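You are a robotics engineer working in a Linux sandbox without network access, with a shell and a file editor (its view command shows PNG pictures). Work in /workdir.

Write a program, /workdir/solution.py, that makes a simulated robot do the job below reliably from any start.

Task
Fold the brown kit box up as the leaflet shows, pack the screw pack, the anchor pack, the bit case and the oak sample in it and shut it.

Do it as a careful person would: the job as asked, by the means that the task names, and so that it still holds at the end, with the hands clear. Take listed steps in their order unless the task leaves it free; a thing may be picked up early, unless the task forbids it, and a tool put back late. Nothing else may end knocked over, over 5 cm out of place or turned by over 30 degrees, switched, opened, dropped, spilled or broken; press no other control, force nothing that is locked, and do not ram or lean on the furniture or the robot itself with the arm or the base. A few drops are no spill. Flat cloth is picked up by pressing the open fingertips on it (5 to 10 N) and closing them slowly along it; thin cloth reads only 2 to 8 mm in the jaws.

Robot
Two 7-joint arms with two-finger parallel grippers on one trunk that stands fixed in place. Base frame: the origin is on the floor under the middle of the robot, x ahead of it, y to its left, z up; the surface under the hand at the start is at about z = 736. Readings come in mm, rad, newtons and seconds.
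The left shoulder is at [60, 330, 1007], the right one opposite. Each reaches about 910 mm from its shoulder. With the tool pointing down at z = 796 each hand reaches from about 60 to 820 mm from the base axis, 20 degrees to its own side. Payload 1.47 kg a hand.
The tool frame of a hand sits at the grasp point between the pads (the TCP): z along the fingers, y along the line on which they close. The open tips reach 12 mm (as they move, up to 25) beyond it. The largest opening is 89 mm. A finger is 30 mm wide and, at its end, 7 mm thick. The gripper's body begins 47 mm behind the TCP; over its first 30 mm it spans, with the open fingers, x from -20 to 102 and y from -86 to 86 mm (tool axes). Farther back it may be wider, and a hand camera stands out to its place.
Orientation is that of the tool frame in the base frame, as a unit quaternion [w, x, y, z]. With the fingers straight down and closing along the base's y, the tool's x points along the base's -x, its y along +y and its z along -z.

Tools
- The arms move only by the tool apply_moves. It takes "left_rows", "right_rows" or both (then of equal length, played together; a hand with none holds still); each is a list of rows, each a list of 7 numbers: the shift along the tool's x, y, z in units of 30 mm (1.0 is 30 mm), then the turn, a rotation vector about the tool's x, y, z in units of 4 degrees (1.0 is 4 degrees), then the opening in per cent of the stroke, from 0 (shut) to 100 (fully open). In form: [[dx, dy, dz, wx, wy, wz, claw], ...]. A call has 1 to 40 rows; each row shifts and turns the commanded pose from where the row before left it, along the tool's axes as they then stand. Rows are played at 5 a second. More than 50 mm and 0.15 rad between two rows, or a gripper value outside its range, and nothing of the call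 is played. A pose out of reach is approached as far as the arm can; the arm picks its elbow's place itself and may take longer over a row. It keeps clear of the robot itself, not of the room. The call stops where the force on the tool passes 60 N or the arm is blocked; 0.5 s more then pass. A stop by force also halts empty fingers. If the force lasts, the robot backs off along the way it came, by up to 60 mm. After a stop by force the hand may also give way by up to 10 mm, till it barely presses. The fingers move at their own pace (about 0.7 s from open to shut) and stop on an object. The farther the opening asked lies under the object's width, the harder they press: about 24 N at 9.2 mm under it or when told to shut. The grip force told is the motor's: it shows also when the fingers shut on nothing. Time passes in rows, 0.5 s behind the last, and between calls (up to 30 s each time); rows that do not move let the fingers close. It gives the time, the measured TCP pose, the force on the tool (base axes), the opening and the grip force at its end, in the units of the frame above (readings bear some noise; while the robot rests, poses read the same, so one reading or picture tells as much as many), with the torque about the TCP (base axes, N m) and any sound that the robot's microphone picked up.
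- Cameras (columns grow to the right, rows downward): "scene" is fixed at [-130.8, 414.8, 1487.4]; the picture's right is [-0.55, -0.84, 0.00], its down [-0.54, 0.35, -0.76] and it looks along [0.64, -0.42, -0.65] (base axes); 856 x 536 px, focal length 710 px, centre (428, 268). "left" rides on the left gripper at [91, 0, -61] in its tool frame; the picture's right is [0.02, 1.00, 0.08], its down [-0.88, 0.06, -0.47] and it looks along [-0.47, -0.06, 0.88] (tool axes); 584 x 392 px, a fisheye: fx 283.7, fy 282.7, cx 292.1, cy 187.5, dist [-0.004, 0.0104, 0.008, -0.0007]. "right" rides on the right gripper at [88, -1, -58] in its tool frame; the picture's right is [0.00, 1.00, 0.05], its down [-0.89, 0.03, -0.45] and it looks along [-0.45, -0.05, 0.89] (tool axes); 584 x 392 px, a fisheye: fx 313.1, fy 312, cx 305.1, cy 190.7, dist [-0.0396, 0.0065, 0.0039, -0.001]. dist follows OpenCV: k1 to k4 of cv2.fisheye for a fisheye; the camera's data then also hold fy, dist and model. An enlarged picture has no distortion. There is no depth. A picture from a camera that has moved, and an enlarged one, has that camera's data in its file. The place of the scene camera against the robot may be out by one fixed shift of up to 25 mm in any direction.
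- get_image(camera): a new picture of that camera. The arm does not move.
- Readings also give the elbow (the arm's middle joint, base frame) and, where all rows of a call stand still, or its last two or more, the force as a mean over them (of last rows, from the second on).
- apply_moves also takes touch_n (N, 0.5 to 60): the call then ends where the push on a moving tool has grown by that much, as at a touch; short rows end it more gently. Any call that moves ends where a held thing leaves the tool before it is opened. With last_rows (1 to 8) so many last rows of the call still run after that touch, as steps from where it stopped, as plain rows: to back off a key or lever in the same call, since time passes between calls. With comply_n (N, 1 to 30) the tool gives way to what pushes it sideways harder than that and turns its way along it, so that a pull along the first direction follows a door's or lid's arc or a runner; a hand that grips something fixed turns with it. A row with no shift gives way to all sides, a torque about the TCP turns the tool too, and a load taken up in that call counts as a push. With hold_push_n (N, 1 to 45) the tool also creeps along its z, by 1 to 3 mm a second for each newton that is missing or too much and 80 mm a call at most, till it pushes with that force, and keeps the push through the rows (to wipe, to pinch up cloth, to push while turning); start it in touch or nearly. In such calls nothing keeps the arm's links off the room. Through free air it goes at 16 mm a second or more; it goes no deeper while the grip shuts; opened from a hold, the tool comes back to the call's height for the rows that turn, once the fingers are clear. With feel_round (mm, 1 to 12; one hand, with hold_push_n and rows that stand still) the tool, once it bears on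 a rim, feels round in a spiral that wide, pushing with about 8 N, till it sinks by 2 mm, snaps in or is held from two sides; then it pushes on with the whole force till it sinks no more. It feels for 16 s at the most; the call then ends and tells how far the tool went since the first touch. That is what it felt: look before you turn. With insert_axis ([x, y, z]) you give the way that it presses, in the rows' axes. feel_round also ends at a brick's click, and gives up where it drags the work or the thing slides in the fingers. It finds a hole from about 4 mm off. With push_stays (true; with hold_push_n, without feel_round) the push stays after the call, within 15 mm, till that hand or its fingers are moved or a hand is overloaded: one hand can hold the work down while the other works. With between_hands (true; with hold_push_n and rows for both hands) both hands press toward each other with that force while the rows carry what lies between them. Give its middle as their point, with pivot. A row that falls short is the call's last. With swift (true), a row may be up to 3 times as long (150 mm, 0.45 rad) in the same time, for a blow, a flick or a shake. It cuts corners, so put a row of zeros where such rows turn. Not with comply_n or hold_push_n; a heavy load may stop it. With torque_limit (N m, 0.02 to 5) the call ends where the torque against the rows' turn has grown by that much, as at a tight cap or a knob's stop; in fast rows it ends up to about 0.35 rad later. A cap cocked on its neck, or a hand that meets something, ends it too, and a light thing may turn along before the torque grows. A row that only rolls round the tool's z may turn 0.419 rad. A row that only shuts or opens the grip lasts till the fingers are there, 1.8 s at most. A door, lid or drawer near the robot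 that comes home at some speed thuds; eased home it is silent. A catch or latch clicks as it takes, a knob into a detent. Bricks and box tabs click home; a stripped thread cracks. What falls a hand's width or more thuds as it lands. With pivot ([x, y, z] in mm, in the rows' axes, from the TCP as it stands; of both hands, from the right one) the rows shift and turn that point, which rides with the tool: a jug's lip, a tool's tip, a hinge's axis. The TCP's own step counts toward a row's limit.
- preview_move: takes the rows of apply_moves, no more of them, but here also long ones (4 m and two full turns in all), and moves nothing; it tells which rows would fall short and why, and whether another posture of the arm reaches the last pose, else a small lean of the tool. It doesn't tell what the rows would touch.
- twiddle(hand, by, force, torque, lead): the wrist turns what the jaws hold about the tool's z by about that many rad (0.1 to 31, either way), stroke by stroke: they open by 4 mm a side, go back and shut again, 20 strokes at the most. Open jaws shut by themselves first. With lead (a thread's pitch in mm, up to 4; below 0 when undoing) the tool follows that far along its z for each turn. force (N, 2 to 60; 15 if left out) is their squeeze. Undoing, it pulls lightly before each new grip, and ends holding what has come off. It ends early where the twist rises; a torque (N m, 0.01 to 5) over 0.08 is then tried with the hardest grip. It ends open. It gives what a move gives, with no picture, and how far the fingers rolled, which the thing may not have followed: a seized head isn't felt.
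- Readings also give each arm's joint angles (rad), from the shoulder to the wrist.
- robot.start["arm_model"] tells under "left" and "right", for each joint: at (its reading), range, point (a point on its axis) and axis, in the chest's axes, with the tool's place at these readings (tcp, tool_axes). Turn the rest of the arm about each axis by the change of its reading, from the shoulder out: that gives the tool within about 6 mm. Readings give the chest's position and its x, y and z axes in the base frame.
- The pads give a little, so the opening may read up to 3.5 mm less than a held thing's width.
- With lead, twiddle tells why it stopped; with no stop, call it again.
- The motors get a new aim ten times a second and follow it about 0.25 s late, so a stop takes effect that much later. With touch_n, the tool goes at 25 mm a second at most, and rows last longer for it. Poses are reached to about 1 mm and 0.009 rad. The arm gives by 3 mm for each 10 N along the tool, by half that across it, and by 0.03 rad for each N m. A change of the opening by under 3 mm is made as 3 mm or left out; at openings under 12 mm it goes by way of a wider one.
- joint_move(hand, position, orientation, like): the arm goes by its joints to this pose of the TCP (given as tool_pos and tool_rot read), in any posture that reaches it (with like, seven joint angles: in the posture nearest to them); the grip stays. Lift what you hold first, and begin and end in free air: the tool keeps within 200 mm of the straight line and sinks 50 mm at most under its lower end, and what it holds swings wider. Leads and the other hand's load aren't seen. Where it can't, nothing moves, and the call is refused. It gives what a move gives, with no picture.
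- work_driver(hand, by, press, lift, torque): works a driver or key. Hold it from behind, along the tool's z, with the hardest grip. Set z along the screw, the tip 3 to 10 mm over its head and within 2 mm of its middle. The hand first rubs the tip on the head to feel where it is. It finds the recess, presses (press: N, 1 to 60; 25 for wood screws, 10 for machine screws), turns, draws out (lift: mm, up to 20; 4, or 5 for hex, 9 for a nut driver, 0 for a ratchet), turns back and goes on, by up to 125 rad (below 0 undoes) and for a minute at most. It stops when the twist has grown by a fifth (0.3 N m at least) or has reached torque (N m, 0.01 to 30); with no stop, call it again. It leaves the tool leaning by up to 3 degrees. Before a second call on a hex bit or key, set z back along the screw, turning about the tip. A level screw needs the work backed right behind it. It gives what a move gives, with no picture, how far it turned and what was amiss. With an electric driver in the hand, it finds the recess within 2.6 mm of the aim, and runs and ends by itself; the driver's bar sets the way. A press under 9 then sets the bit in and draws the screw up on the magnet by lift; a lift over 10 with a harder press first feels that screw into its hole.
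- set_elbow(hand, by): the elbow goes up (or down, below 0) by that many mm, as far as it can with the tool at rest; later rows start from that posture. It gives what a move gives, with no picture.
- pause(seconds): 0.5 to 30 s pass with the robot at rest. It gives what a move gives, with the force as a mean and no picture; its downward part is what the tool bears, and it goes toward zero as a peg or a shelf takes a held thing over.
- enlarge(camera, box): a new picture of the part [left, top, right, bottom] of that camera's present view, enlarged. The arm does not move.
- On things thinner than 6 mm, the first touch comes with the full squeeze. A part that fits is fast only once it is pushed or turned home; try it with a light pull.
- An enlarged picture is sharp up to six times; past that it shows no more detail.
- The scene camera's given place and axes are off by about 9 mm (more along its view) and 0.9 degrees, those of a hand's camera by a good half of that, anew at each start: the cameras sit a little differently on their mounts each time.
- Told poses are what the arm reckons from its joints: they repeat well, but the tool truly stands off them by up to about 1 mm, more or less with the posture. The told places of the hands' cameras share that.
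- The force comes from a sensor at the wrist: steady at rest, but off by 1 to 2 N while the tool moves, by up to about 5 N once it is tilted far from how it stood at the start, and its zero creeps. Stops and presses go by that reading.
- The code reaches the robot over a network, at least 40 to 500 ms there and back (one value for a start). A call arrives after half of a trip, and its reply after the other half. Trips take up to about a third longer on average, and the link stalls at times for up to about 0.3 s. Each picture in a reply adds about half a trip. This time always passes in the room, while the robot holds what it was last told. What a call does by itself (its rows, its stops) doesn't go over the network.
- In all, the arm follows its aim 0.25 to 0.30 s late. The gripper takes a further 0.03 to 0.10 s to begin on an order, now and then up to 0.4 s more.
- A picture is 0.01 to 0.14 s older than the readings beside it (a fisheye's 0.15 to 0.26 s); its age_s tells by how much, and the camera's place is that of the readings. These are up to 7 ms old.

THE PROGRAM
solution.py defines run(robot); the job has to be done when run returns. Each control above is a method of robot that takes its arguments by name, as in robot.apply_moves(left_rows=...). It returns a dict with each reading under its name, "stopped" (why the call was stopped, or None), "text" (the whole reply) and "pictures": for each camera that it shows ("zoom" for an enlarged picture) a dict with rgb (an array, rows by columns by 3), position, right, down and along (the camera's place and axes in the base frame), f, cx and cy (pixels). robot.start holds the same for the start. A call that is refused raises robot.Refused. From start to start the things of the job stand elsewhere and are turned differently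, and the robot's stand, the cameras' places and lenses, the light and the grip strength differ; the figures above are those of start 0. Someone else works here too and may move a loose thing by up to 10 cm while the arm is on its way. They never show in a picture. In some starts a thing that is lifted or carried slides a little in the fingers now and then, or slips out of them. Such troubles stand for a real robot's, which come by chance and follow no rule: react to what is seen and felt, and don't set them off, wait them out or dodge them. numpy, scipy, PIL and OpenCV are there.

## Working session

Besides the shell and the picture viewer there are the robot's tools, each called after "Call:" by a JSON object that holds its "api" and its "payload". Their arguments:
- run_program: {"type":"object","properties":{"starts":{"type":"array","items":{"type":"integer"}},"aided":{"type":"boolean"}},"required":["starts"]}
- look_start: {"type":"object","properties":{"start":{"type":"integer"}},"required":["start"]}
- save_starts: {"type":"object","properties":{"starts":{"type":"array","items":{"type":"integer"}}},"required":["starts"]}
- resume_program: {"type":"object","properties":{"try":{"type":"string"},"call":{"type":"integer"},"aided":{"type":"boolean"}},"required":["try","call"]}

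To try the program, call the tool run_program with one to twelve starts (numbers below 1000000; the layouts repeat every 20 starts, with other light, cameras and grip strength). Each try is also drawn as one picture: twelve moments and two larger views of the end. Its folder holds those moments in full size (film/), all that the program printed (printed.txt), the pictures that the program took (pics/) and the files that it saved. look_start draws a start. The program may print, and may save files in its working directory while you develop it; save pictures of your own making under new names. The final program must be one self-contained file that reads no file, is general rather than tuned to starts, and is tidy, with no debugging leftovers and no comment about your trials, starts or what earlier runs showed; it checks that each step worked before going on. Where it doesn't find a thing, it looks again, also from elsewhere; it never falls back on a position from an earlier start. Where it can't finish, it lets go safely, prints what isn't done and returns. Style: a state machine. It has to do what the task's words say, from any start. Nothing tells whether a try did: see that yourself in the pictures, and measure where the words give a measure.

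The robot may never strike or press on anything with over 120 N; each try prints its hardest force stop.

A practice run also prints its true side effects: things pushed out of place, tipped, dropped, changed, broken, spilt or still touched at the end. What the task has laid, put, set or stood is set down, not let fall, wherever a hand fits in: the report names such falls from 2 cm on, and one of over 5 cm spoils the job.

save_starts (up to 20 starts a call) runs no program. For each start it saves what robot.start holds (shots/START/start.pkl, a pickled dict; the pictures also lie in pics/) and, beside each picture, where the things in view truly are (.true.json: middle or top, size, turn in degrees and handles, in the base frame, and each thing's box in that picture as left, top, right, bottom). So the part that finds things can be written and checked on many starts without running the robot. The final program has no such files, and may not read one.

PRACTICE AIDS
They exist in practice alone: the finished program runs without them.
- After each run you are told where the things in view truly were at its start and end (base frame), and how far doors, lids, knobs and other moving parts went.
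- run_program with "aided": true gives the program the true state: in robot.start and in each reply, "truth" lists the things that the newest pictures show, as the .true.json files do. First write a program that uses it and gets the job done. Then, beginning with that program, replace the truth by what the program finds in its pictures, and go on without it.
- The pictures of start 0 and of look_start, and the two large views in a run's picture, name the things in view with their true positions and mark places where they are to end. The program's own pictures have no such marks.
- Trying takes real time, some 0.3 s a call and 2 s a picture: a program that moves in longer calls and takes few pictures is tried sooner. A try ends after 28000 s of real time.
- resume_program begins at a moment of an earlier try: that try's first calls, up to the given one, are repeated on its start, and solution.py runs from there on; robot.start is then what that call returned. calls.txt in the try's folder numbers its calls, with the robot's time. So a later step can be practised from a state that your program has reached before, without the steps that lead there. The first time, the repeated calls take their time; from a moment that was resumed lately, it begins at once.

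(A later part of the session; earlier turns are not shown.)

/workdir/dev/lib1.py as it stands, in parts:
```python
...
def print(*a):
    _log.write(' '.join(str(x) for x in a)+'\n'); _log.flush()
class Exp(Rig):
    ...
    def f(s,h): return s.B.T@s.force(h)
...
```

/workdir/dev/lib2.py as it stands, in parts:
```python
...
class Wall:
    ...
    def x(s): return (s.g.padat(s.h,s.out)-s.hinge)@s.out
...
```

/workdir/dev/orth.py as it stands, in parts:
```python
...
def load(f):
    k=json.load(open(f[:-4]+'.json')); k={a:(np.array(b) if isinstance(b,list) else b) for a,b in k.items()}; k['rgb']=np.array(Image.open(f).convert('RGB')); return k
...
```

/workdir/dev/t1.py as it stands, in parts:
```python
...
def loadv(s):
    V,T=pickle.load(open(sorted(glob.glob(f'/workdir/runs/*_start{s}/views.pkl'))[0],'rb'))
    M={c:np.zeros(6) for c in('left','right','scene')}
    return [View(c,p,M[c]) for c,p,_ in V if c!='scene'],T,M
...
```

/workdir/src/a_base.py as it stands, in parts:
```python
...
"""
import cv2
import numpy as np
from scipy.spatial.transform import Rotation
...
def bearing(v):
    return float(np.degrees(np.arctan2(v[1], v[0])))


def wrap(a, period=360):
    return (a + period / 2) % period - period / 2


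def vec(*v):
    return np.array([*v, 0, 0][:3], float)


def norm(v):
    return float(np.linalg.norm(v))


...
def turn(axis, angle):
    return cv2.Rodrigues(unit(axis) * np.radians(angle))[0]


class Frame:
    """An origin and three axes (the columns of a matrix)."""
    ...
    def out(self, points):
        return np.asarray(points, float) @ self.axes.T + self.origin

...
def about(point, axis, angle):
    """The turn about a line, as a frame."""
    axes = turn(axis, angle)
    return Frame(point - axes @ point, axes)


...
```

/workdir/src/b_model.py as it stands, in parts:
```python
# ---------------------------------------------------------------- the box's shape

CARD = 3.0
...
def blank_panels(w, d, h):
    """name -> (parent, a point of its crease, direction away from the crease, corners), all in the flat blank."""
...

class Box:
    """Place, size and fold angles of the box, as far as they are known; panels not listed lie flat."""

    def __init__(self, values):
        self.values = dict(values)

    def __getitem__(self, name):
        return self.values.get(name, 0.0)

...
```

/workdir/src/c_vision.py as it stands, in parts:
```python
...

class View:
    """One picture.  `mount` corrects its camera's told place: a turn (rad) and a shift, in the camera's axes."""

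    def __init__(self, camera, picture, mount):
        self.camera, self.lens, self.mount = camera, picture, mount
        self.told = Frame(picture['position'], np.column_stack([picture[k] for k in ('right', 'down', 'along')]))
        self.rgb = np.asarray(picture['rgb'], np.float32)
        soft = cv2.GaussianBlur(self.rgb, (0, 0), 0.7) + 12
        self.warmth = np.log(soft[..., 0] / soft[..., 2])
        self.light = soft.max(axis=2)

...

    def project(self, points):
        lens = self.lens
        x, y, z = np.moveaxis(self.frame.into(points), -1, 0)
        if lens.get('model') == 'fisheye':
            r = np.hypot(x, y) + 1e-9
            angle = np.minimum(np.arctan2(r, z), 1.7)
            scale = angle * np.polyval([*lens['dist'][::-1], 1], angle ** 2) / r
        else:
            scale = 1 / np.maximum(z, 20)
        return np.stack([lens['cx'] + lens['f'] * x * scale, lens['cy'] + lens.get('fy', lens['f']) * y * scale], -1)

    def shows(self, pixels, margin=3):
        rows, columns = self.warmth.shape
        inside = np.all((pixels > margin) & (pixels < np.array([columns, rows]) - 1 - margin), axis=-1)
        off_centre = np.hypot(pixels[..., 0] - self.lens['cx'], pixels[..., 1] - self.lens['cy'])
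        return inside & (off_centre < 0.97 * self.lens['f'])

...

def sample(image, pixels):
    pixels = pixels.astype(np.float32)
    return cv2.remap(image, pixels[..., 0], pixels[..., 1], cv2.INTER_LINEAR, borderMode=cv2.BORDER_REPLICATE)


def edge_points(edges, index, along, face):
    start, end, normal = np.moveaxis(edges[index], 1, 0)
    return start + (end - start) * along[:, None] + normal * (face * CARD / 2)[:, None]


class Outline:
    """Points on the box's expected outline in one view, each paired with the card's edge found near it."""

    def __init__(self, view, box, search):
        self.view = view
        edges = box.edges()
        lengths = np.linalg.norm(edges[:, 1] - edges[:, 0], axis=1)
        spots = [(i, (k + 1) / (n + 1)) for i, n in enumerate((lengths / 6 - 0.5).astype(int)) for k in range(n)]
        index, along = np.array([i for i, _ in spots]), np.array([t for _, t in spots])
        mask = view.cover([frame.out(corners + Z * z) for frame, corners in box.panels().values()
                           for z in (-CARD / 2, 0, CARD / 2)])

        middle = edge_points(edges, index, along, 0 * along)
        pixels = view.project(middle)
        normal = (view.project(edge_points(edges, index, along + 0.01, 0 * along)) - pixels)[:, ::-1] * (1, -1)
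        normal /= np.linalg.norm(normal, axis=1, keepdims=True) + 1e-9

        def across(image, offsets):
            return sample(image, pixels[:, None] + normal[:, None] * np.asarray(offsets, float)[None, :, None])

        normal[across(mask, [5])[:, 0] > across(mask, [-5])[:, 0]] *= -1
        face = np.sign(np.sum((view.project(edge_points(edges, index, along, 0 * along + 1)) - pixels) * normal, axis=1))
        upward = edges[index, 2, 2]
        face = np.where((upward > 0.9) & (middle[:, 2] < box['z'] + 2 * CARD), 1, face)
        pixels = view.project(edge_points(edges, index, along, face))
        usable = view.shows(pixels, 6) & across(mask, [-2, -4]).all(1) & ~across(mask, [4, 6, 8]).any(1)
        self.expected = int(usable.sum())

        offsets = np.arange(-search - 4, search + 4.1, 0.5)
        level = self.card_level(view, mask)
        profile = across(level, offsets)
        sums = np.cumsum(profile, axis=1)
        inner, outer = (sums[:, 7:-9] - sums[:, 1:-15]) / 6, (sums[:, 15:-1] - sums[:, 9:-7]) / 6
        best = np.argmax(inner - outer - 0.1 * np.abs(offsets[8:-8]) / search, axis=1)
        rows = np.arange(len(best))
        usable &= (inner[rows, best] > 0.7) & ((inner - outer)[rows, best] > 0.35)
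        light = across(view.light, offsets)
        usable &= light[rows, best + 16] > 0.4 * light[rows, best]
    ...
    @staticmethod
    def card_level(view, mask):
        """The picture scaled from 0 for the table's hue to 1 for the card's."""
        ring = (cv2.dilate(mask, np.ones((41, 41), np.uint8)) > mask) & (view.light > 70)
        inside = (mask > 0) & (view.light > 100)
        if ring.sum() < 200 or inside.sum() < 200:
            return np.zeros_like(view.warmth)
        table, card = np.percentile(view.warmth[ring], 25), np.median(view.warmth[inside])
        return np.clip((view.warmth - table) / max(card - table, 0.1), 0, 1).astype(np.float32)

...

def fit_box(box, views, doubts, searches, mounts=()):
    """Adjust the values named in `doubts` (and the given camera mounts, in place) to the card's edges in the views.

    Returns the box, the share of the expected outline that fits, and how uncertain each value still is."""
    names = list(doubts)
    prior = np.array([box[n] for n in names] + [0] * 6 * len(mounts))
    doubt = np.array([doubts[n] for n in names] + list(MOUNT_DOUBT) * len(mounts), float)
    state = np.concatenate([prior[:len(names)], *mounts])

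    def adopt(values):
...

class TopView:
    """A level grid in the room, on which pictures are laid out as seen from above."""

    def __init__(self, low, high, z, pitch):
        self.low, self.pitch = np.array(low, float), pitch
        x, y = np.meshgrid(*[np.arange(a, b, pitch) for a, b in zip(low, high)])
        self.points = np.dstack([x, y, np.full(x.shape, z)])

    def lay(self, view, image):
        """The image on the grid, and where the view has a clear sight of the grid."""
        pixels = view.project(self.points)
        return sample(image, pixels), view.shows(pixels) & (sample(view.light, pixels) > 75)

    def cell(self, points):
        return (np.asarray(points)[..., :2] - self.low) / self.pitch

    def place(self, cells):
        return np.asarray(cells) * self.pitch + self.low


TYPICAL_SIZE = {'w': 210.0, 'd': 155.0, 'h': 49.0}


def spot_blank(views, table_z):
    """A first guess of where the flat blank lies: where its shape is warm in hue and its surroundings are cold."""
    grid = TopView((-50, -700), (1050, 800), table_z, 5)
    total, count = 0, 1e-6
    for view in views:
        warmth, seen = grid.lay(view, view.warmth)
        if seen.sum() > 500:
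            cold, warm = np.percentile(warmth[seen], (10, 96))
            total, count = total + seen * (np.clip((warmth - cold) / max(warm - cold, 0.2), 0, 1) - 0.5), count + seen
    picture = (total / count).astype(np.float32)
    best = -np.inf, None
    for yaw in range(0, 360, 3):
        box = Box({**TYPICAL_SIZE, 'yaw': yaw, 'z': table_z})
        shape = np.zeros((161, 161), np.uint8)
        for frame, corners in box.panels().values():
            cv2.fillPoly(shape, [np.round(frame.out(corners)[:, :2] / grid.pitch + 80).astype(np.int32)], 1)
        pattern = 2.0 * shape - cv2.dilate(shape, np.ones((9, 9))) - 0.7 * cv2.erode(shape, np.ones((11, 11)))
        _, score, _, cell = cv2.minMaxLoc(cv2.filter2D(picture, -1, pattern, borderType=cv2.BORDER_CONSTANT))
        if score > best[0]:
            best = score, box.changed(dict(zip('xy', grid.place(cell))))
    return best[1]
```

View /workdir/dev/v.png

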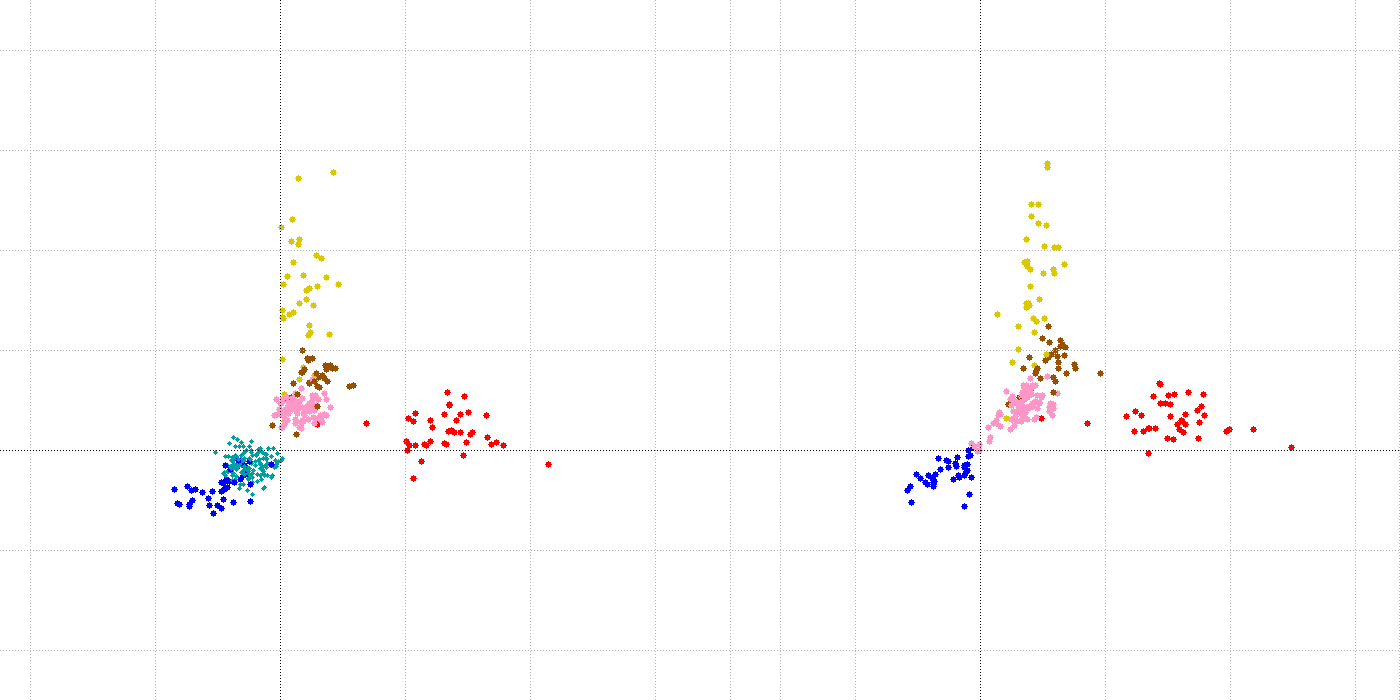

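```bash
cd /workdir && python3 - <<'E'
s=open('src/b_model.py').read()
i=s.index('class Box:')
s=s[:i]+'''class Shape:
    """Flat panels whose place and size are given by named values.  `hue` is the colour axis that sets it off."""
    thickness, hue = CARD, vec(1, 0, -1)

    def __init__(self, values):
        self.values = dict(values)

    def __getitem__(self, name):
        return self.values.get(name, 0.0)

    def changed(self, values):
        other = copy.copy(self)
        other.values = {**self.values, **values}
        return other

    @property
    def frame(self):
        return Frame((self['x'], self['y'], self['z']), turn(Z, self['yaw']))

    def panels(self):
        """name -> (the panel's frame in the room, its corners on its middle plane in that frame)."""
        raise NotImplementedError

    def edges(self):
        """Start, end and half thickness (as a vector) of every edge of every panel, in the room."""
        rows = []
        for frame, corners in self.panels().values():
            points = frame.out(corners)
            rows += [(p, points[i - 1], frame.axes[:, 2] * self.thickness / 2) for i, p in enumerate(points)]
        return np.array(rows)

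    def faces(self):
        return [frame.out(corners + Z * self.thickness * z) for frame, corners in self.panels().values()
                for z in (-0.5, 0, 0.5)]


class Box(Shape):
    """The kit box: x, y, z, yaw, its size w, d, h, and each panel's fold angle under the panel's name."""

    @property
    def size(self):
        return self['w'], self['d'], self['h']

    def panels(self):
        placed = {}
        for name, (parent, crease, away, corners) in blank_panels(*self.size).items():
            frame = placed[parent][0] if parent else self.frame
            if self[name]:
                frame = frame * about(vec(*crease, CARD / 2), vec(away[1], -away[0]), self[name])
            placed[name] = frame, np.array([(x, y, CARD / 2) for x, y in corners])
        return placed


# name -> (usual length, usual width, colour axis, range of its hue's bearing from the table's hue)
THINGS = {
    'screw pack': (78, 50, vec(0.5, 0.5, -1), (68, 110)),
    'anchor pack': (66, 44, vec(-1, 0, 1), (-180, -95)),
    'bit case': (112, 28, vec(1, -0.5, -0.5), (-15, 33)),
    'oak sample': (70, 44, vec(1, 0, -1), (33, 68)),
}


class Thing(Shape):
    """One of the things to pack: a block at x, y, z with its length along yaw."""
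    thickness = 18.0

    def __init__(self, name, values):
        super().__init__(values)
        self.name, self.hue = name, THINGS[name][2]

    def panels(self):
        half = vec(self['length'], self['width'], self.thickness) / 2
        return {self.name: (self.frame, half * [(1, 1, 1), (-1, 1, 1), (-1, -1, 1), (1, -1, 1)])}


'''
open('src/b_model.py','w').write(s.replace("the box's shape","shapes"))
s=open('src/a_base.py').read().replace("import cv2\n","import copy\n\nimport cv2\n"); open('src/a_base.py','w').write(s)
s=open('src/c_vision.py').read()
s=s.replace('''        self.warmth = np.log(soft[..., 0] / soft[..., 2])
''','''        self.log = np.log(soft)
''').replace('self.warmth.shape','self.light.shape')
s=s.replace('''    def project(self, points):''','''    def tone(self, hue):
        return self.log @ hue.astype(np.float32)

    def project(self, points):''')
s=s.replace('''    start, end, normal = np.moveaxis(edges[index], 1, 0)
    return start + (end - start) * along[:, None] + normal * (face * CARD / 2)[:, None]''','''    start, end, half = np.moveaxis(edges[index], 1, 0)
    return start + (end - start) * along[:, None] + half * face[:, None]''')
s=s.replace('''Points on the box's expected outline in one view, each paired with the card's edge found near it''','''Points on a shape's expected outline in one view, each paired with the edge found near it''')
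s=s.replace('''view, box, search):
        self.view = view
        edges = box.edges()''','''view, shape, search):
        self.view = view
        edges = shape.edges()''')
s=s.replace('''view.cover([frame.out(corners + Z * z) for frame, corners in box.panels().values()
                           for z in (-CARD / 2, 0, CARD / 2)])''','view.cover(shape.faces())')
s=s.replace('''        upward = edges[index, 2, 2]
        face = np.where((upward > 0.9) & (middle[:, 2] < box['z'] + 2 * CARD), 1, face)
''','''        # The cut edge of card that lies on the table is dark, so there only the top face's edge shows.
        face[(edges[index, 2, 2] > 0.45 * CARD) & (middle[:, 2] < shape['z'] + 2 * CARD)] = 1
''')
s=s.replace('self.card_level(view, mask)','self.level(view, mask, view.tone(shape.hue))').replace('def card_level(view, mask)','def level(view, mask, tone)').replace("to 1 for the card's","to 1 for the shape's")
s=s.replace('''        ring = (cv2.dilate(mask, np.ones((41, 41), np.uint8)) > mask) & (view.light > 70)
        inside = (mask > 0) & (view.light > 100)
        if ring.sum() < 200 or inside.sum() < 200:
            return np.zeros_like(view.warmth)
        table, card = np.percentile(view.warmth[ring], 25), np.median(view.warmth[inside])
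        return np.clip((view.warmth - table) / max(card - table, 0.1), 0, 1).astype(np.float32)''','''        ring = (grow(mask, 20) > mask) & (view.light > DARK)
        inside = (mask > 0) & (view.light > DARK + 25)
        if ring.sum() < 100 or inside.sum() < 100:
            return np.zeros_like(tone)
        table, own = np.percentile(tone[ring], 25), np.median(tone[inside])
        return np.clip((tone - table) / max(own - table, 0.1), 0, 1).astype(np.float32)''')
s=s.replace('''def sample(image''','''def grow(mask, cells):
    """The mask widened by so many cells, or narrowed if they are negative."""
    return (cv2.dilate if cells > 0 else cv2.erode)(mask.astype(np.uint8), np.ones((2 * abs(cells) + 1,) * 2))


def sample(image''')
s=s.replace('class View:','DARK = 70\n\n\nclass View:')
i=s.index('def fit_box'); j=s.index('class TopView')
s=s[:i]+s[i:j].replace('fit_box','fit').replace("the card's edges","the edges").replace('box','shape')+s[j:]
s=s.replace('pixels) > 75','pixels) > DARK').replace('view.warmth)','view.tone(Box.hue))')
s=s.replace('''    def place(self, cells):
        return np.asarray(cells) * self.pitch + self.low
''','''    def place(self, cells):
        return np.asarray(cells) * self.pitch + self.low

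    def cover(self, outlines):
        mask = np.zeros(self.points.shape[:2], np.uint8)
        for corners in outlines:
            cv2.fillPoly(mask, [np.round(self.cell(corners)).astype(np.int32)], 1)
        return mask

    def tint(self, view, box):
        """How each cell's hue (red over green, green over blue) differs from the table's, and where that is seen."""
        hues, seen = self.lay(view, cv2.blur(-np.diff(view.log, axis=2), (3, 3)))
        seen &= self.lay(view, grow(view.cover(box.faces()), 3))[0] == 0
        table = hues[seen & np.all(np.abs(self.points[..., :2] - (540, 50)) < (130, 520), axis=2)]
        if len(table) < 200:
            return hues, seen & False
        usual = np.median(table, axis=0)
        for _ in range(4):
            usual = np.average(table, axis=0, weights=np.exp(-np.sum((table - usual) ** 2, axis=1) / 0.005) + 1e-9)
        return hues - usual, seen
''')
s=s.replace('''        shape = np.zeros((161, 161), np.uint8)
        for frame, corners in box.panels().values():
            cv2.fillPoly(shape, [np.round(frame.out(corners)[:, :2] / grid.pitch + 80).astype(np.int32)], 1)
        pattern = 2.0 * shape - cv2.dilate(shape, np.ones((9, 9))) - 0.7 * cv2.erode(shape, np.ones((11, 11)))
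''','''        shape = around.cover(box.faces())
        pattern = 2.0 * shape - grow(shape, 4) - 0.7 * grow(shape, -5)
''').replace('''    best = -np.inf, None
    for yaw''','''    around = TopView((-400, -400), (401, 401), table_z, grid.pitch)
    best = -np.inf, None
    for yaw''')
s+='''def spot_things(view, box):
    """The things that lie on the table in this view, each with a score of how well it is seen."""
    grid = TopView((200, -650), (1000, 800), box['z'] + 12, 2)
    tint, seen = grid.tint(view, box)
    strength = np.linalg.norm(tint, axis=2)
    found = []
    for mask in (tint.sum(axis=2) > 0.3, tint.sum(axis=2) < -0.15):
        mask = grow(grow(grow(mask & seen, 3), -5), 2)
        for contour in cv2.findContours(mask, cv2.RETR_EXTERNAL, cv2.CHAIN_APPROX_SIMPLE)[0]:
            middle, sides, yaw = cv2.minAreaRect(contour)
            width, length = np.sort(sides) * grid.pitch
            if not (20 < width < 90 and 45 < length < 160):
                continue
            blob = cv2.drawContours(np.zeros_like(mask), [contour], 0, 1, -1) > 0
            ring = (grow(blob, 10) > grow(blob, 4)) & seen
            if ring.sum() < 50 or np.mean(strength[ring] < 0.09) < 0.5:
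                continue
            hue = bearing(tint[blob & (strength >= np.percentile(strength[blob], 40))].mean(axis=0))
            for name, (usual_length, usual_width, _, (low, high)) in THINGS.items():
                if low <= hue < high:
                    guess = Thing(name, {**dict(zip('xy', grid.place(middle))), 'z': box['z'], 'length': usual_length,
                                         'width': usual_width, 'yaw': yaw + 90 * (sides[0] < sides[1])})
                    thing, share, spread = fit(guess, [view], {'x': 10, 'y': 10, 'yaw': 20, 'length': 5, 'width': 3},
                                               (8, 6, 4, 3))
                    if share > 0.45 and abs(thing['length'] / usual_length - 1) + abs(thing['width'] / usual_width - 1) < 0.4:
                        found.append((share / (spread['x'] + spread['y']), thing))
    return found


class TableMap:
    """Where the table is, and how far each place on it is from anything that stands there except the box."""

    def __init__(self, views, box):
        self.grid = grid = TopView((100, -650), (1000, 800), box['z'], 4)
        bare, count = 0, 0
        for view in views:
            tint, seen = grid.tint(view, box)
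            bare, count = bare + (seen & (np.linalg.norm(cv2.blur(tint, (3, 3)), axis=2) < 0.06)), count + seen
        bare = grow(grow(bare > 0.3 * count, -2), 2)
        _, labels, stats, middles = cv2.connectedComponentsWithStats(grow(bare, -4))
        large = [i for i in range(1, len(stats)) if stats[i, cv2.CC_STAT_AREA] > 600 and grid.place(middles[i])[0] > 400]
        self.top = np.zeros_like(bare)
        if large:
            hull = cv2.convexHull(cv2.findNonZero(grow(np.isin(labels, large), 5)))
            cv2.fillConvexPoly(self.top, hull, 1)
        free = bare | grow(grid.cover(box.faces()), 3) | (grow(self.top, -6) == 0) & (grid.points[..., 0] < 550)
        self.free = grow(grow(free, 3), -2)

        def depth(mask):
            return cv2.distanceTransform(mask, cv2.DIST_L2, 5) * grid.pitch

        self.clearances, self.margins = depth(self.free) - depth(1 - self.free), depth(self.top) - depth(1 - self.top)

    def clearance(self, points):
        return sample(self.clearances, self.grid.cell(points))

    def margin(self, points):
        """How far inside the table's edge the points lie."""
        return sample(self.margins, self.grid.cell(points))


'''
open('src/c_vision.py','w').write(s)
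E
sed -i 's/fit_box/fit/' dev/t1.py dev/t2.py; python3 dev/t1.py | cut -c1-90 | tail -3
cat > dev/t5.py <<'E'
exec(open('/workdir/dev/t1.py').read().split("if __name__")[0])
F=pickle.load(open('/tmp/fits.pkl','rb')); ims=[]
for s in F:
    V,T,M=loadv(s); box=Box(F[s][0]); t=time.time()
    for h in M: M[h][:]=F[s][1][h]
    st=pickle.load(open(f'/workdir/shots/{s}/start.pkl','rb')); V+=[View(c,st['pictures'][c],M[c]) for c in('left','right')]
    A=[x for v in V for x in spot_things(v,box)]; line=f'{s} '
    for n in THINGS:
        c=sorted([x for x in A if x[1].name==n],key=lambda x:-x[0]); b=T[n]
        er=lambda f:np.array([f['x']-b['centre'][0],f['y']-b['centre'][1],wrap(f['yaw']-b['yaw'],180),f['length']-b['size'][0],f['width']-b['size'][1]])
        line+=f"| {n[:3]} {len(c)} bad{sum(norm(er(x[1])[:2])>15 for x in c)} {er(c[0][1]).round().astype(int) if c else ''}"
    m=TableMap(V,box); print(line,f'{time.time()-t:.1f}')
    im=np.dstack([m.grid.cover(box.faces())*255,m.free*150,m.top*200]).astype(np.uint8); ims.append(im.transpose(1,0,2)[::-1,::-1])
ims+=[0*ims[0]]*2
cv2.imwrite('/workdir/dev/v.png',np.vstack([np.hstack(ims[i:i+4]) for i in range(0,12,4)])[...,::-1])
E
python3 dev/t5.py
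```

```text
7 [-2. -2. -8.  0.] [ 0.   0.2  1.7 -0.5  0.1  0.3 46.3] Ht 46.6 share 0.75 [-0.3 -0.1  0.
28 [1. 2. 0. 0.] [ 0.2  0.1 -1.6 -0.1  1.1  0.8 49.4] Ht 49.0 share 0.69 [ 0.3  0.1 -0.1  
9 [ 13.   2. -10.  -3.] [-0.2 -0.8  0.9 -0.2  0.1  0.  47.2] Ht 47.1 share 0.72 [ 0.3 -0.3
0 | scr 3 bad0 [-1  1  1 -1 -1]| anc 4 bad0 [ 1  3  0 -3 -2]| bit 4 bad0 [-1  1  0  0 -1]| oak 6 bad1 [ 0  1  0 -1 -2] 1.1
1 | scr 1 bad0 [3 0 0 1 0]| anc 1 bad0 [ 0 -2  0  3 -2]| bit 4 bad1 [ 1  0 -1 -3 -1]| oak 4 bad1 [-1  0  0 -3  0] 1.0
2 | scr 6 bad0 [ 0  0  0  0 -1]| anc 2 bad0 [-3 -2 -1 -2  1]| bit 4 bad0 [ 1 -3  0 -2 -5]| oak 3 bad0 [-2 -2  0 -2 -2] 1.0
3 | scr 2 bad1 [ -7   3 -12  -5  -4]| anc 4 bad0 [ 0  0  0 -1 -1]| bit 2 bad0 [-1  0  0 -1 -3]| oak 3 bad0 [-1  0  0 -3 -4] 0.9
4 | scr 3 bad0 [ 0 -2  0  1 -1]| anc 3 bad0 [ 0 -2  0 -3 -1]| bit 3 bad0 [ 0  0  0 -2 -1]| oak 4 bad0 [ 2 -2 -1 -3 -7] 1.0
5 | scr 1 bad0 [ 2  1  1 -5 -3]| anc 3 bad2 [ 0 -2  1 -2 -1]| bit 3 bad2 [-1  4  0 -4 -3]| oak 6 bad1 [-1  0  1 -2 -1] 1.0
6 | scr 2 bad1 [ 1 -1  0 -2 -1]| anc 3 bad0 [-1  0  0 -1  0]| bit 4 bad1 [ 0 -1  0 -1 -2]| oak 4 bad0 [-1  1  0 -1 -2] 1.0
7 | scr 2 bad0 [ 0  1  0 -1 -2]| anc 2 bad0 [-2  1  0 -2  0]| bit 5 bad0 [-2  0  0 -3 -3]| oak 6 bad0 [ 0  1  0 -2  0] 1.0
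28 | scr 5 bad1 [ 0  2  0 -1  0]| anc 2 bad0 [-2 -2  1  0 -4]| bit 5 bad0 [-2 -1  0 -3 -3]| oak 5 bad0 [ 2  1  0  0 -4] 1.0
9 | scr 4 bad1 [ 1 -1  0 -1 -1]| anc 3 bad0 [-1 -2  0  0 -1]| bit 2 bad0 [ 0 -4  4 -5 -6]| oak 5 bad1 [ 1 -1 -1 -1 -5] 1.0
```

View /workdir/dev/v.png

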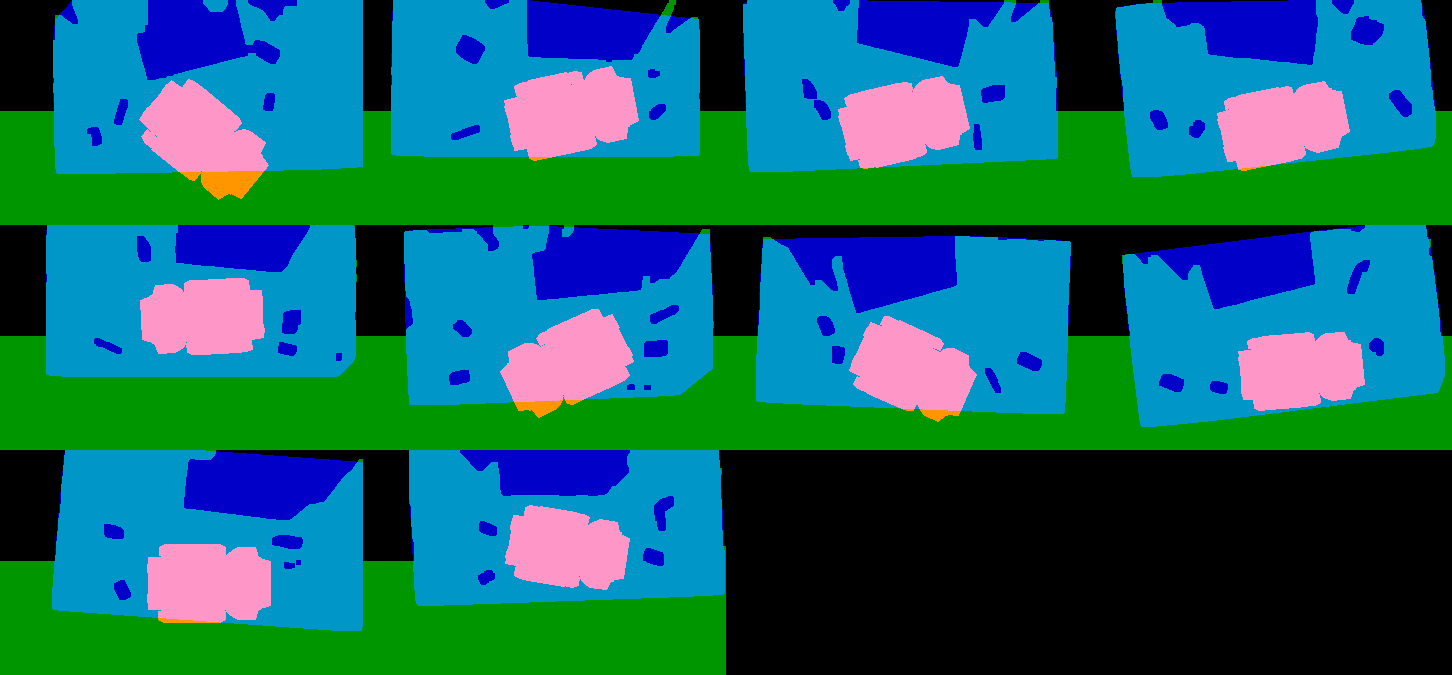

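```bash
cd /workdir; for r in 032 033 034 036 037 041; do echo "## $r"; sed -n '/^def run/,$p' runs/${r}_start148/solution.py; done; for r in 032 033 034 036 037; do echo "## $r"; sed -E 's/ O \[[^]]*\] \[[^]]*\]//; s/ +/ /g; s/[lr]be=[0-9]+ //g; s/ 0$//' runs/${r}_start148/log.txt | cut -c1-190; done
```

```text
## 032
def run(robot):
    g=G(robot); g.pic(); g.setup(); F,B=g.F,g.Bk; W,D=g.W,g.D
    H=49.5; h=F; RB=ori((0,1),(0,35))
    ear(g,B,1,1,H,162)
    ear(g,B,-1,1,H,162)
    g.go(F,*g.by(F,[0,0,30],[0,-60,100]))
    hold(g,B,[0,45],RB,60,30); g.frame()
    ear(g,F,1,-1,H,115,(0,-1),wait=0)
    ear(g,F,-1,-1,H,115,(0,-1),wait=0); g.pic()
    precrease(g,h,H); g.frame(); roll(g,h,H,B)
## 033
def run(robot):
    g=G(robot); g.pic(); g.setup(); F,B=g.F,g.Bk; W,D=g.W,g.D
    H=49.5; h=F
    w=Wall(g,h,(0,-g.D/2),(0,-1),H+3,(-1,0),100,40)
    for a,l in ((35,40),(50,45),(65,52),(80,56)): g.go(h,w.at(a,37,l),step=10); w.rep('up')
    for a,f in ((80,62),(80,75),(80,85),(80,92),(80,97),(70,102),(80,97),(86,92),(90,88),(90,92),(90,97)):
        g.go(h,fork(w,H,a,f),*still(2),step=6,turn=4); w.rep(f'{a,f}')
## 034
def run(robot):
    g=G(robot); g.pic(); g.setup(); F,B=g.F,g.Bk; W,D=g.W,g.D
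    H=49.5; h=F
    w=Wall(g,h,(0,-g.D/2),(0,-1),H+3,(-1,0),100,40)
    for a,f,r1 in ((90,110,13),(90,125,19),(90,140,25),(90,150,30),(90,160,32),(90,170,33),(90,180,33)):
        g.go(h,fork(w,H,a,f,r1,38),step=6,turn=4); w.rep(f'{a,f} {g.r[h+"_gripper_force"]}')
        if f in(150,170,180): g.pic(B)
        if np.linalg.norm(g.f(h))>30: g.pic(B); return
    g.go(h,(None,None,5)); w.rep('pinch'); g.pic(B)
    g.go(h,fork(w,H,88,150,33)); g.go(h,*g.by(h,[0,-5,0],[0,-5,80])); w.rep('end'); g.pic(B); g.pic(F); g.zoom(g.w([0,-60,0]),150)
## 036
def run(robot):
    g=G(robot); g.pic(); g.setup(); F,B=g.F,g.Bk; W,D=g.W,g.D
    H=49.5; h=F
    w=Wall(g,h,(0,-g.D/2),(0,-1),H+3,(-1,0),100,40)
    w.rep('start'); z=14
    for l,c in ((-6,32),(-14,38),(-14,33),(-10,24),(-6,18),(-2,12),(1,8),(3,3),(0,3)):
        w.c=max(c,11); p=w.cor(1.5+max(0,-l)*(H+2-z)/57,z,l); g.go(h,(p[0],p[1],c),step=6,turn=4); w.rep(f'{l,c} {g.r[h+"_gripper_force"]}')
    g.pic(B)
    g.go(h,(None,None,40)); g.go(h,*g.by(h,[0,0,80])); w.rep('end'); g.pic(B); g.pic(F); g.zoom(g.w([0,-60,0]),150)
## 037
def run(robot):
    g=G(robot); g.pic(); g.setup(); F,B=g.F,g.Bk; W,D=g.W,g.D
    H=49.5; h=F
    R=ori((-1,0))
    g.go(h,g.tp([0,-D/2+7,90],R,0),g.tp([0,-D/2+7,60],R,0)); g.go(h,g.tp([0,-D/2+7,40],R,0),step=3,touch_n=3); g.rep(h,'touch')
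    for n in (6,12,20,30):
        r=g.go(h,*still(5),hold_push_n=n); g.rep(h,f'push{n}')
    print(r['text'])
    g.go(h,*g.by(h,[0,0,80])); g.rep(h,'end'); g.pic(B); g.pic(F); g.zoom(g.w([0,-60,0]),150)
## 041
def run(robot):
    g=G(robot); g.pic(); g.setup(); F,B=g.F,g.Bk; W,D=g.W,g.D; g.O[2]=740
    H=49.5
    slide(g,(450,100),183); g.pic(); g.frame(); g.O[2]=740
    lid=Lid(g,H,42,6); h=B
    g.go(h,lid.jaw(lid.L+90,100),lid.jaw(lid.L+10,100),lid.jaw(lid.L+10,20),lid.jaw(lid.L-25,20),step=25); g.rep(h,'straddle')
    g.go(h,(None,None,0)); g.rep(h,'pinch')
    lid=Lid(g,H,47,10); g.go(h,lid.jaw(lid.L-25,0)); g.rep(h,'up'); g.pic()
    g.go(F,(None,None,55)); g.rep(F,'F open'); g.go(F,*g.by(F,[0,0,100])); g.go(F,g.tp([0,-40,140],ori((0,-1)),0),step=40,turn=8); g.rep(F,'F up')
    for s in (-1,1): wing(g,lid,s)
    g.go(F,g.tp([0,-70,150],ori((-1,0)),50),step=40,turn=8)
    grip_front(g,H); flap(g,H)
    g.zoom(g.w([0,100,80]),200)
## 032
75 ear40 tip [ 95. 110.1 19.2] F [1.1 1.9 0.3] w 0.0 ls=78 rs=87 box [0. 0. 1.] -179.0
80 ear tip [88. 41.8 16.3] F [-0.2 0.2 0.4] w 0.0 ls=78 rs=75 box [0. 0. 1.] -179.0
82 free tip [ 84.2 106.2 86.3] F [0.3 0.1 0. ] w 0.0 ls=78 rs=74 box [0. 0. 1.] -179.0
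87 ear40 tip [-96.4 110.5 19.6] F [-0.8 0.6 0.4] w 0.0 ls=89 rs=74 box [0. 0. 1.] -179.0
92 ear tip [-86.8 42.3 17.6] F [0.8 0.4 0.4] w 0.0 ls=73 rs=74 box [0. 0. 1.] -179.0
94 free tip [-84.2 105.2 85.6] F [0.3 0.1 0.1] w 0.0 ls=73 rs=74 box [0. 0. 1.] -179.0
101 hold tip [-2.6 43.8 8.7] F [ 6.9 3.5 31.8] w 56.3 ls=73 rs=74 box [ 2. -6. 1.] -179.0
105 ear40 tip [ 96.2 -110.6 19.2] F [ 0.9 -0.7 -0.8] w 0.0 ls=73 rfe=38 rs=90 box [-1. -1. 1.] -179.0
107 ear tip [ 68.1 -72.5 22.3] F [-0.5 -0.9 0.3] w 0.0 ls=73 rfe=118 rs=83 box [-1. -1. 1.] -179.0
109 free tip [ 85.2 -106.2 85.5] F [-0.3 -0.1 0.1] w 0.0 ls=73 rfe=59 rs=76 box [-2. -1. 1.] -179.0
114 ear40 tip [ -96.6 -109.9 20.3] F [-0.9 -1.3 0.6] w 0.0 lfe=44 ls=88 rs=76 box [-2. -1. 1.] -179.0
116 ear tip [-68.4 -73.7 20.7] F [ 0.1 -0.6 0.4] w 0.0 lfe=113 ls=80 rs=76 box [-2. -1. 1.] -179.0
118 free tip [ -84.7 -105. 85.5] F [-0.2 -0.1 0. ] w 0.0 lfe=60 ls=77 rs=76 box [-2. -1. 1.] -179.0
124 table tip [ 0.2 -183. 0.4] F [-0.3 -0.1 0.5] w 88.4 lfe=60 ls=77 rfe=59 rs=76 box [-2. -1. 1.] -179.0
126 load tip [ -0.6 -177.7 0.5] F [ -0.4 -10.6 3.2] w 89.3 lfe=60 ls=77 rfe=59 rs=76 box [-3. 1. 1.] -179.0
130 arc tip [ -0.4 -146.3 65.4] F [-0.3 -6.2 3.4] w 89.3 fw=22 iw=14 lfe=60 ls=77 rfe=59 rs=76 wt=25 box [-4. 2. 1.] -179.0
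133 back tip [ -0.2 -182.3 1.2] F [0. 0. 0.2] w 88.4 fw=5 iw=-1 lfe=60 ls=77 rfe=59 rs=76 wt=7 box [-4. 1. 1.] -179.0
135 load2 tip [ -0.1 -174.9 1.9] F [ 0.5 -5.8 0.9] w 88.7 fw=5 iw=-1 lfe=60 ls=77 rfe=59 rs=76 wt=7 box [-4. 1. 1.] -179.0
137 arc2 tip [ -0.2 -123.6 58.3] F [-0.2 -4.5 2.4] w 88.7 fw=20 iw=14 lfe=60 ls=77 rfe=59 rs=76 wt=56 box [-4. 1. 1.] -179.0
138 slid tip [ -1. -126. 43.8] F [-0.1 -4.2 3.8] w 88.7 fw=8 iw=11 lfe=60 ls=77 rfe=59 rs=76 wt=71 box [-4. 1. 1.] -179.0
141 creased tip [ -0.9 -92.1 46.6] F [-1.8 -7. 4. ] w 89.3 fw=26 iw=9 lfe=85 ls=77 rfe=85 rs=77 wt=106 box [-4. 1. 1.] -179.0
144 rest tip [ 1.4 -132.7 1. ] F [-0.7 -1.9 3.3] w 89.3 fw=10 iw=1 lfe=60 ls=77 rfe=59 rs=77 wt=57 box [-4. 1. 1.] -179.0
146 under tip [ 1.1 -118.2 11.6] F [ 0.5 -7.6 -0.3] w 89.3 fw=20 iw=1 lfe=60 ls=77 rfe=59 rs=77 wt=54 box [-1. 0. 1.] -179.0
148 up tip [ -0.1 -80.2 38.9] F [-0.6 -5.9 0.3] w 88.7 fw=84 iw=1 lfe=97 ls=67 rfe=97 wt=48 box [-1. 0. 1.] -179.0
151 (56, 48, 38) tip [ -0.2 -77.5 39. ] F [-0.8 -3.1 2.2] w 43.2 fw=88 lfe=102 ls=69 rfe=102 rs=69 wt=47 box [-1. 0. 1.] -179.0
152 (42, 46, 38) tip [ 0.1 -80.3 37.9] F [-1.4 -1.9 1.4] w 41.5 fw=89 iw=2 lfe=109 ls=74 rfe=109 rs=74 wt=62 box [-1. 0. 1.] -179.0
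154 (28, 44, 38) tip [ -0.4 -78.8 39.5] F [-0.4 -0.3 5.2] w 39.7 fw=92 iw=4 lfe=116 ls=81 rfe=117 rs=81 wt=72 box [-1. 0. 1.] -179.0
156 (14, 41, 38) tip [ -0.1 -79.3 38.8] F [-1.9 -0.2 5.7] w 37.1 fw=91 iw=6 lfe=108 ls=91 rfe=108 rs=91 wt=90 box [-1. 0. 1.] -179.0
157 (3, 38, 36) tip [ -0.1 -77.4 42.7] F [ 4.9 -0.6 17.9] w 37.1 fw=91 iw=11 lfe=107 ls=92 rfe=107 rs=92 wt=89 box [-1. 0. 1.] -179.0
158 (0, 33, 28) tip [ -0.6 -77.2 42.4] F [13.8 -3.2 44.9] w 35.1 fw=91 iw=28 lfe=106 ls=92 rfe=106 rs=92 wt=80 box [-2. 0. 1.] -179.0
## 033
148 up tip [ -0.1 -108.7 21.1] F [ 1.2 -7.7 0. ] w 89.3 fw=37 iw=1 lfe=63 ls=71 rfe=63 rs=70 wt=54 box [0. 1. 1.] -179.0
149 up tip [ -0. -99.8 29.2] F [-0.6 -5.6 -1.2] w 88.7 fw=50 iw=1 lfe=70 ls=67 rfe=70 wt=54 box [0. 1. 2.] -179.0
150 up tip [ -0.3 -92.6 34.3] F [-0.9 -4.5 -1.5] w 88.7 fw=63 iw=1 lfe=77 ls=67 rfe=77 rs=67 wt=54 box [0. 1. 2.] -179.0
151 up tip [ -0.3 -85.5 37.6] F [-0.7 -5.2 -1.8] w 88.7 fw=75 iw=1 lfe=86 ls=67 rfe=87 rs=67 wt=53 box [0. 1. 2.] -179.0
153 (80, 62) tip [ 0.1 -81.4 40.1] F [-1.3 -2.7 1.3] w 43.5 fw=82 iw=1 lfe=97 ls=69 rfe=97 rs=68 wt=54 box [0. 1. 1.] -179.0
 REM ['stopped in row 5 (left hand): the held thing left the tool; the commanded pose is now the measured one']
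156 (80, 75) tip [ 0.2 -83.6 39.2] F [ 0.8 -1.6 3.3] w 41.2 fw=80 iw=3 lfe=100 ls=74 rfe=101 rs=73 wt=69 box [0. 0. 1.] -179.0
157 (80, 85) tip [ -0.2 -84.8 39.6] F [ 0.1 -0.9 5.3] w 41.2 fw=81 iw=4 lfe=104 ls=77 rfe=105 rs=77 wt=75 box [-1. 0. 1.] -179.0
159 (80, 92) tip [ 0.2 -84. 39. ] F [ 0.2 -0. 6.7] w 39.1 fw=80 iw=6 lfe=105 ls=83 rfe=106 rs=82 wt=82 box [-1. 0. 1.] -179.0
160 (80, 97) tip [ -0.1 -84.5 37. ] F [ 1.5 -0.3 6.9] w 39.1 fw=80 iw=6 lfe=103 ls=87 rfe=104 rs=86 wt=88 box [-1. 0. 1.] -179.0
162 (70, 102) tip [ -0.2 -91.5 35.9] F [ 0.4 -0.3 5.7] w 36.8 fw=68 iw=7 lfe=88 ls=88 rfe=89 rs=88 wt=94 box [-1. 0. 1.] -179.0
163 (80, 97) tip [ 0.1 -85.4 37.6] F [-0. -2. 4.] w 37.1 fw=77 iw=6 lfe=92 ls=88 rfe=94 rs=88 wt=92 box [-1. 0. 1.] -179.0
164 (86, 92) tip [ -0.2 -80.8 38.3] F [-1. -3.1 2.8] w 37.1 fw=84 iw=6 lfe=90 ls=88 rfe=90 rs=88 wt=88 box [-1. 0. 1.] -179.0
166 (90, 88) tip [ -0. -78.4 38.2] F [-0.6 -3.4 1. ] w 38.9 fw=88 iw=5 lfe=92 ls=88 rfe=92 rs=88 wt=85 box [-1. 0. 1.] -179.0
167 (90, 92) tip [ 0.2 -76.9 38.4] F [-1.7 -3. -0.2] w 38.3 fw=90 iw=5 lfe=92 ls=89 rfe=92 rs=89 wt=86 box [-1. 0. 1.] -179.0
168 (90, 97) tip [ 0.3 -77.8 40.1] F [ 1.4 -1.1 0.9] w 38.0 fw=90 iw=5 lfe=90 ls=89 rfe=90 rs=89 wt=87 box [-1. 0. 1.] -179.0
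## 034
170 (90, 110) 1.1 tip [ 0.1 -77.8 39.2] F [ 2.8 -1.8 3.3] w 38.0 fw=90 iw=8 lfe=90 ls=90 rfe=90 rs=90 wt=96 box [0. 0. 1.] -179.0
 REM ['stopped in row 2 (left hand): the held thing left the tool; the commanded pose is now the measured one']
173 (90, 125) 2.7 tip [ -0.8 -77.8 35.8] F [ 3.7 -3.6 10.3] w 35.1 fw=90 iw=15 lfe=90 ls=90 rfe=90 rs=90 wt=98 box [0. 0. 1.] -179.0
174 (90, 140) 2.9 tip [ -1.7 -78.3 27.3] F [ 2.3 -2.8 11.3] w 30.4 fw=90 iw=35 lfe=90 ls=90 rfe=90 rs=90 wt=99 box [0. 0. 1.] -179.0
175 (90, 150) 3.7 tip [ -1.9 -77.7 21.9] F [-0. -1.4 11.1] w 25.5 fw=90 iw=47 lfe=90 ls=90 rfe=90 rs=90 wt=98 box [0. 0. 1.] -179.0
176 (90, 160) 3.9 tip [ 1.2 -79. 15.4] F [-1.3 0.1 5.5] w 21.5 fw=89 iw=61 lfe=90 ls=90 rfe=90 rs=90 wt=97 box [-0. -1. 1.] -179.0
178 (90, 170) 17.3 tip [ 1.3 -79. 15.4] F [-2.3 3.3 0.4] w 21.2 fw=89 iw=63 lfe=90 ls=90 rfe=90 rs=90 wt=97 box [-0. -1. 1.] -179.0
180 (90, 180) 27.2 tip [ 1.4 -82.4 15.5] F [-1.5 7.1 -1.7] w 21.2 fw=89 iw=64 lfe=90 ls=90 rfe=90 rs=90 wt=96 box [-0. -4. 2.] -179.0
181 pinch tip [ 1.5 -82.4 15.7] F [-1.1 6.8 -1.7] w 20.9 fw=89 iw=65 lfe=90 ls=90 rfe=90 rs=90 wt=95 box [ 1. -4. 1.] -179.0
 REM ['stopped in row 3 (left hand): the held thing left the tool; the commanded pose is now the measured one']
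185 end tip [ 1.1 -87.2 97.2] F [-0.3 -0.2 -0.2] w 24.4 fw=50 iw=36 lfe=77 ls=77 rfe=77 rs=77 wt=57 box [ 1. -4. 1.] -179.0
## 036
176 start tip [ 1.2 -78.2 15.5] F [-1.3 0.1 5.5] w 21.5 fw=89 iw=61 lfe=90 ls=90 rs=90 wt=97 box [0. 0. 1.] -179.0
179 (-6, 32) 2.5 tip [ 1.8 -82.1 13.2] F [ 2. -0.1 5.5] w 29.6 fw=89 iw=60 lfe=90 ls=90 rs=90 wt=97 box [0. 0. 1.] -179.0
180 (-14, 38) 4.4 tip [ 1.1 -87.1 14.8] F [ 3.4 -0.2 7.5] w 35.7 fw=89 iw=62 lfe=90 ls=90 rs=90 wt=97 box [0. 0. 1.] -179.0
181 (-14, 33) 12.2 tip [ 0.6 -86.6 14.1] F [2.6 3.5 4.1] w 33.6 fw=90 iw=74 lfe=90 ls=89 rs=89 wt=87 box [0. 0. 1.] -179.0
183 (-10, 24) 9.1 tip [ 0.3 -86.8 12. ] F [ 1. 5. -1.6] w 24.4 fw=89 iw=98 lfe=90 ls=88 rs=88 wt=74 box [-1. -1. 1.] -179.0
 REM ['stopped in row 2 (left hand): the held thing left the tool; the commanded pose is now the measured one']
185 (-6, 18) 0.8 tip [ 0.5 -83.8 13.2] F [ 0.2 -1.7 0.2] w 16.5 fw=90 iw=106 lfe=90 ls=88 rs=88 wt=70 box [-0. -2. 1.] -179.0
187 (-2, 12) 3.7 tip [ 0.3 -79.6 14.3] F [ 1.4 -2.5 -0.1] w 11.6 bw=1 fw=90 iw=108 lfe=91 ls=88 rs=88 wt=69 box [-0. -2. 2.] -179.0
188 (1, 8) 9.1 tip [ 0.4 -79.4 13.1] F [ 1. -5.7 -0.1] w 10.4 fw=90 iw=109 lfe=90 ls=88 rs=88 wt=69 box [-1. -1. 1.] -179.0
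190 (3, 3) 18.4 tip [ 0.2 -79.4 13. ] F [ 1.6 -5.5 -0.1] w 10.4 fw=90 iw=110 lfe=90 ls=88 rs=88 wt=69 box [-1. -1. 1.] -179.0
191 (0, 3) 16.3 tip [ 0.3 -79.1 13.5] F [ 1. -7.4 -0.2] w 9.6 fw=90 iw=108 lfe=90 ls=88 rs=88 wt=72 box [-1. -1. 2.] -179.0
194 end tip [ -0.8 -88.2 97.1] F [-0.3 -0.3 0.1] w 35.7 fw=90 iw=102 lfe=90 ls=89 rs=89 wt=77 box [-1. -1. 1.] -179.0
## 037
 REM ['heard: click, click']
199 touch tip [ 0.5 -69.4 52.9] F [-0.5 -0.3 0.3] w 0.0 fw=90 iw=98 lfe=90 ls=89 rfe=90 rs=89 wt=81 box [0. 0. 1.] -179.0
201 push6 tip [ 0.4 -69. 52.5] F [ 1.9 -1.5 6.9] w 0.0 fw=90 iw=98 lfe=90 ls=89 rfe=90 rs=89 wt=81 box [0. 0. 1.] -179.0
202 push12 tip [ 0.4 -68.2 52.3] F [ 3.6 -1.5 11.1] w 0.0 fw=90 iw=98 lfe=90 ls=89 rfe=90 rs=89 wt=81 box [0. 0. 1.] -179.0
204 push20 tip [ 0.2 -67.9 51.2] F [ 7. -2.8 19. ] w 0.0 fw=90 iw=92 lfe=90 ls=89 rfe=90 rs=89 wt=88 box [0. 0. 1.] -179.0
206 push30 tip [ -0. -67.7 50.5] F [11.4 -4.9 30. ] w 0.0 fw=91 iw=85 lfe=90 ls=90 rfe=90 rs=90 wt=94 box [0. 0. 1.] -179.0
time_s: 205.8
left_tool_pos: [480.8, 101.6, 814.8]
left_tool_rot: [-0.002, 1.0, 0.005, 0.001]
left_force: [-11.5, 4.7, 30.0]
left_mean force: [-10.84, 4.34, 28.18]
left_torque: [0.19, 0.41, 0.02]
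left_gripper_width: 0.0
left_gripper_force: 22.5
left_joint angles: [0.459, 0.262, 0.038, 2.192, -0.021, 0.689, 0.524]
left_elbow: [172.0, 272.2, 1276.1]
right_tool_pos: [485.0, -30.0, 768.3]
right_tool_rot: [-0.222, 0.68, -0.666, -0.21]
right_force: [-1.6, -1.6, 30.3]
right_mean force: [-1.77, -1.69, 30.47]
right_still pressing with: 30
right_torque: [-0.09, -0.06, -0.28]
right_gripper_width: 56.8
right_gripper_force: 9.6
right_joint angles: [0.258, 0.443, 0.248, 2.192, 1.159, 0.48, 0.972]
right_elbow: [223.0, -274.1, 1249.8]
left joints allow a turn about the tool's z of: [4.189, -3.316]
chest position: [-1.2, 0.1, 1007.0]
chest axes: [[1.0, 0.0, 0.0012], [0.0, 1.0, 0.0], [-0.0012, 0.0, 1.0]]
207 end tip [ 0.5 -70. 114.6] F [-0.3 -0.2 -0.1] w 0.0 fw=89 iw=85 lfe=90 ls=90 rfe=90 rs=90 wt=94 box [0. 0. 1.] -179.0
```

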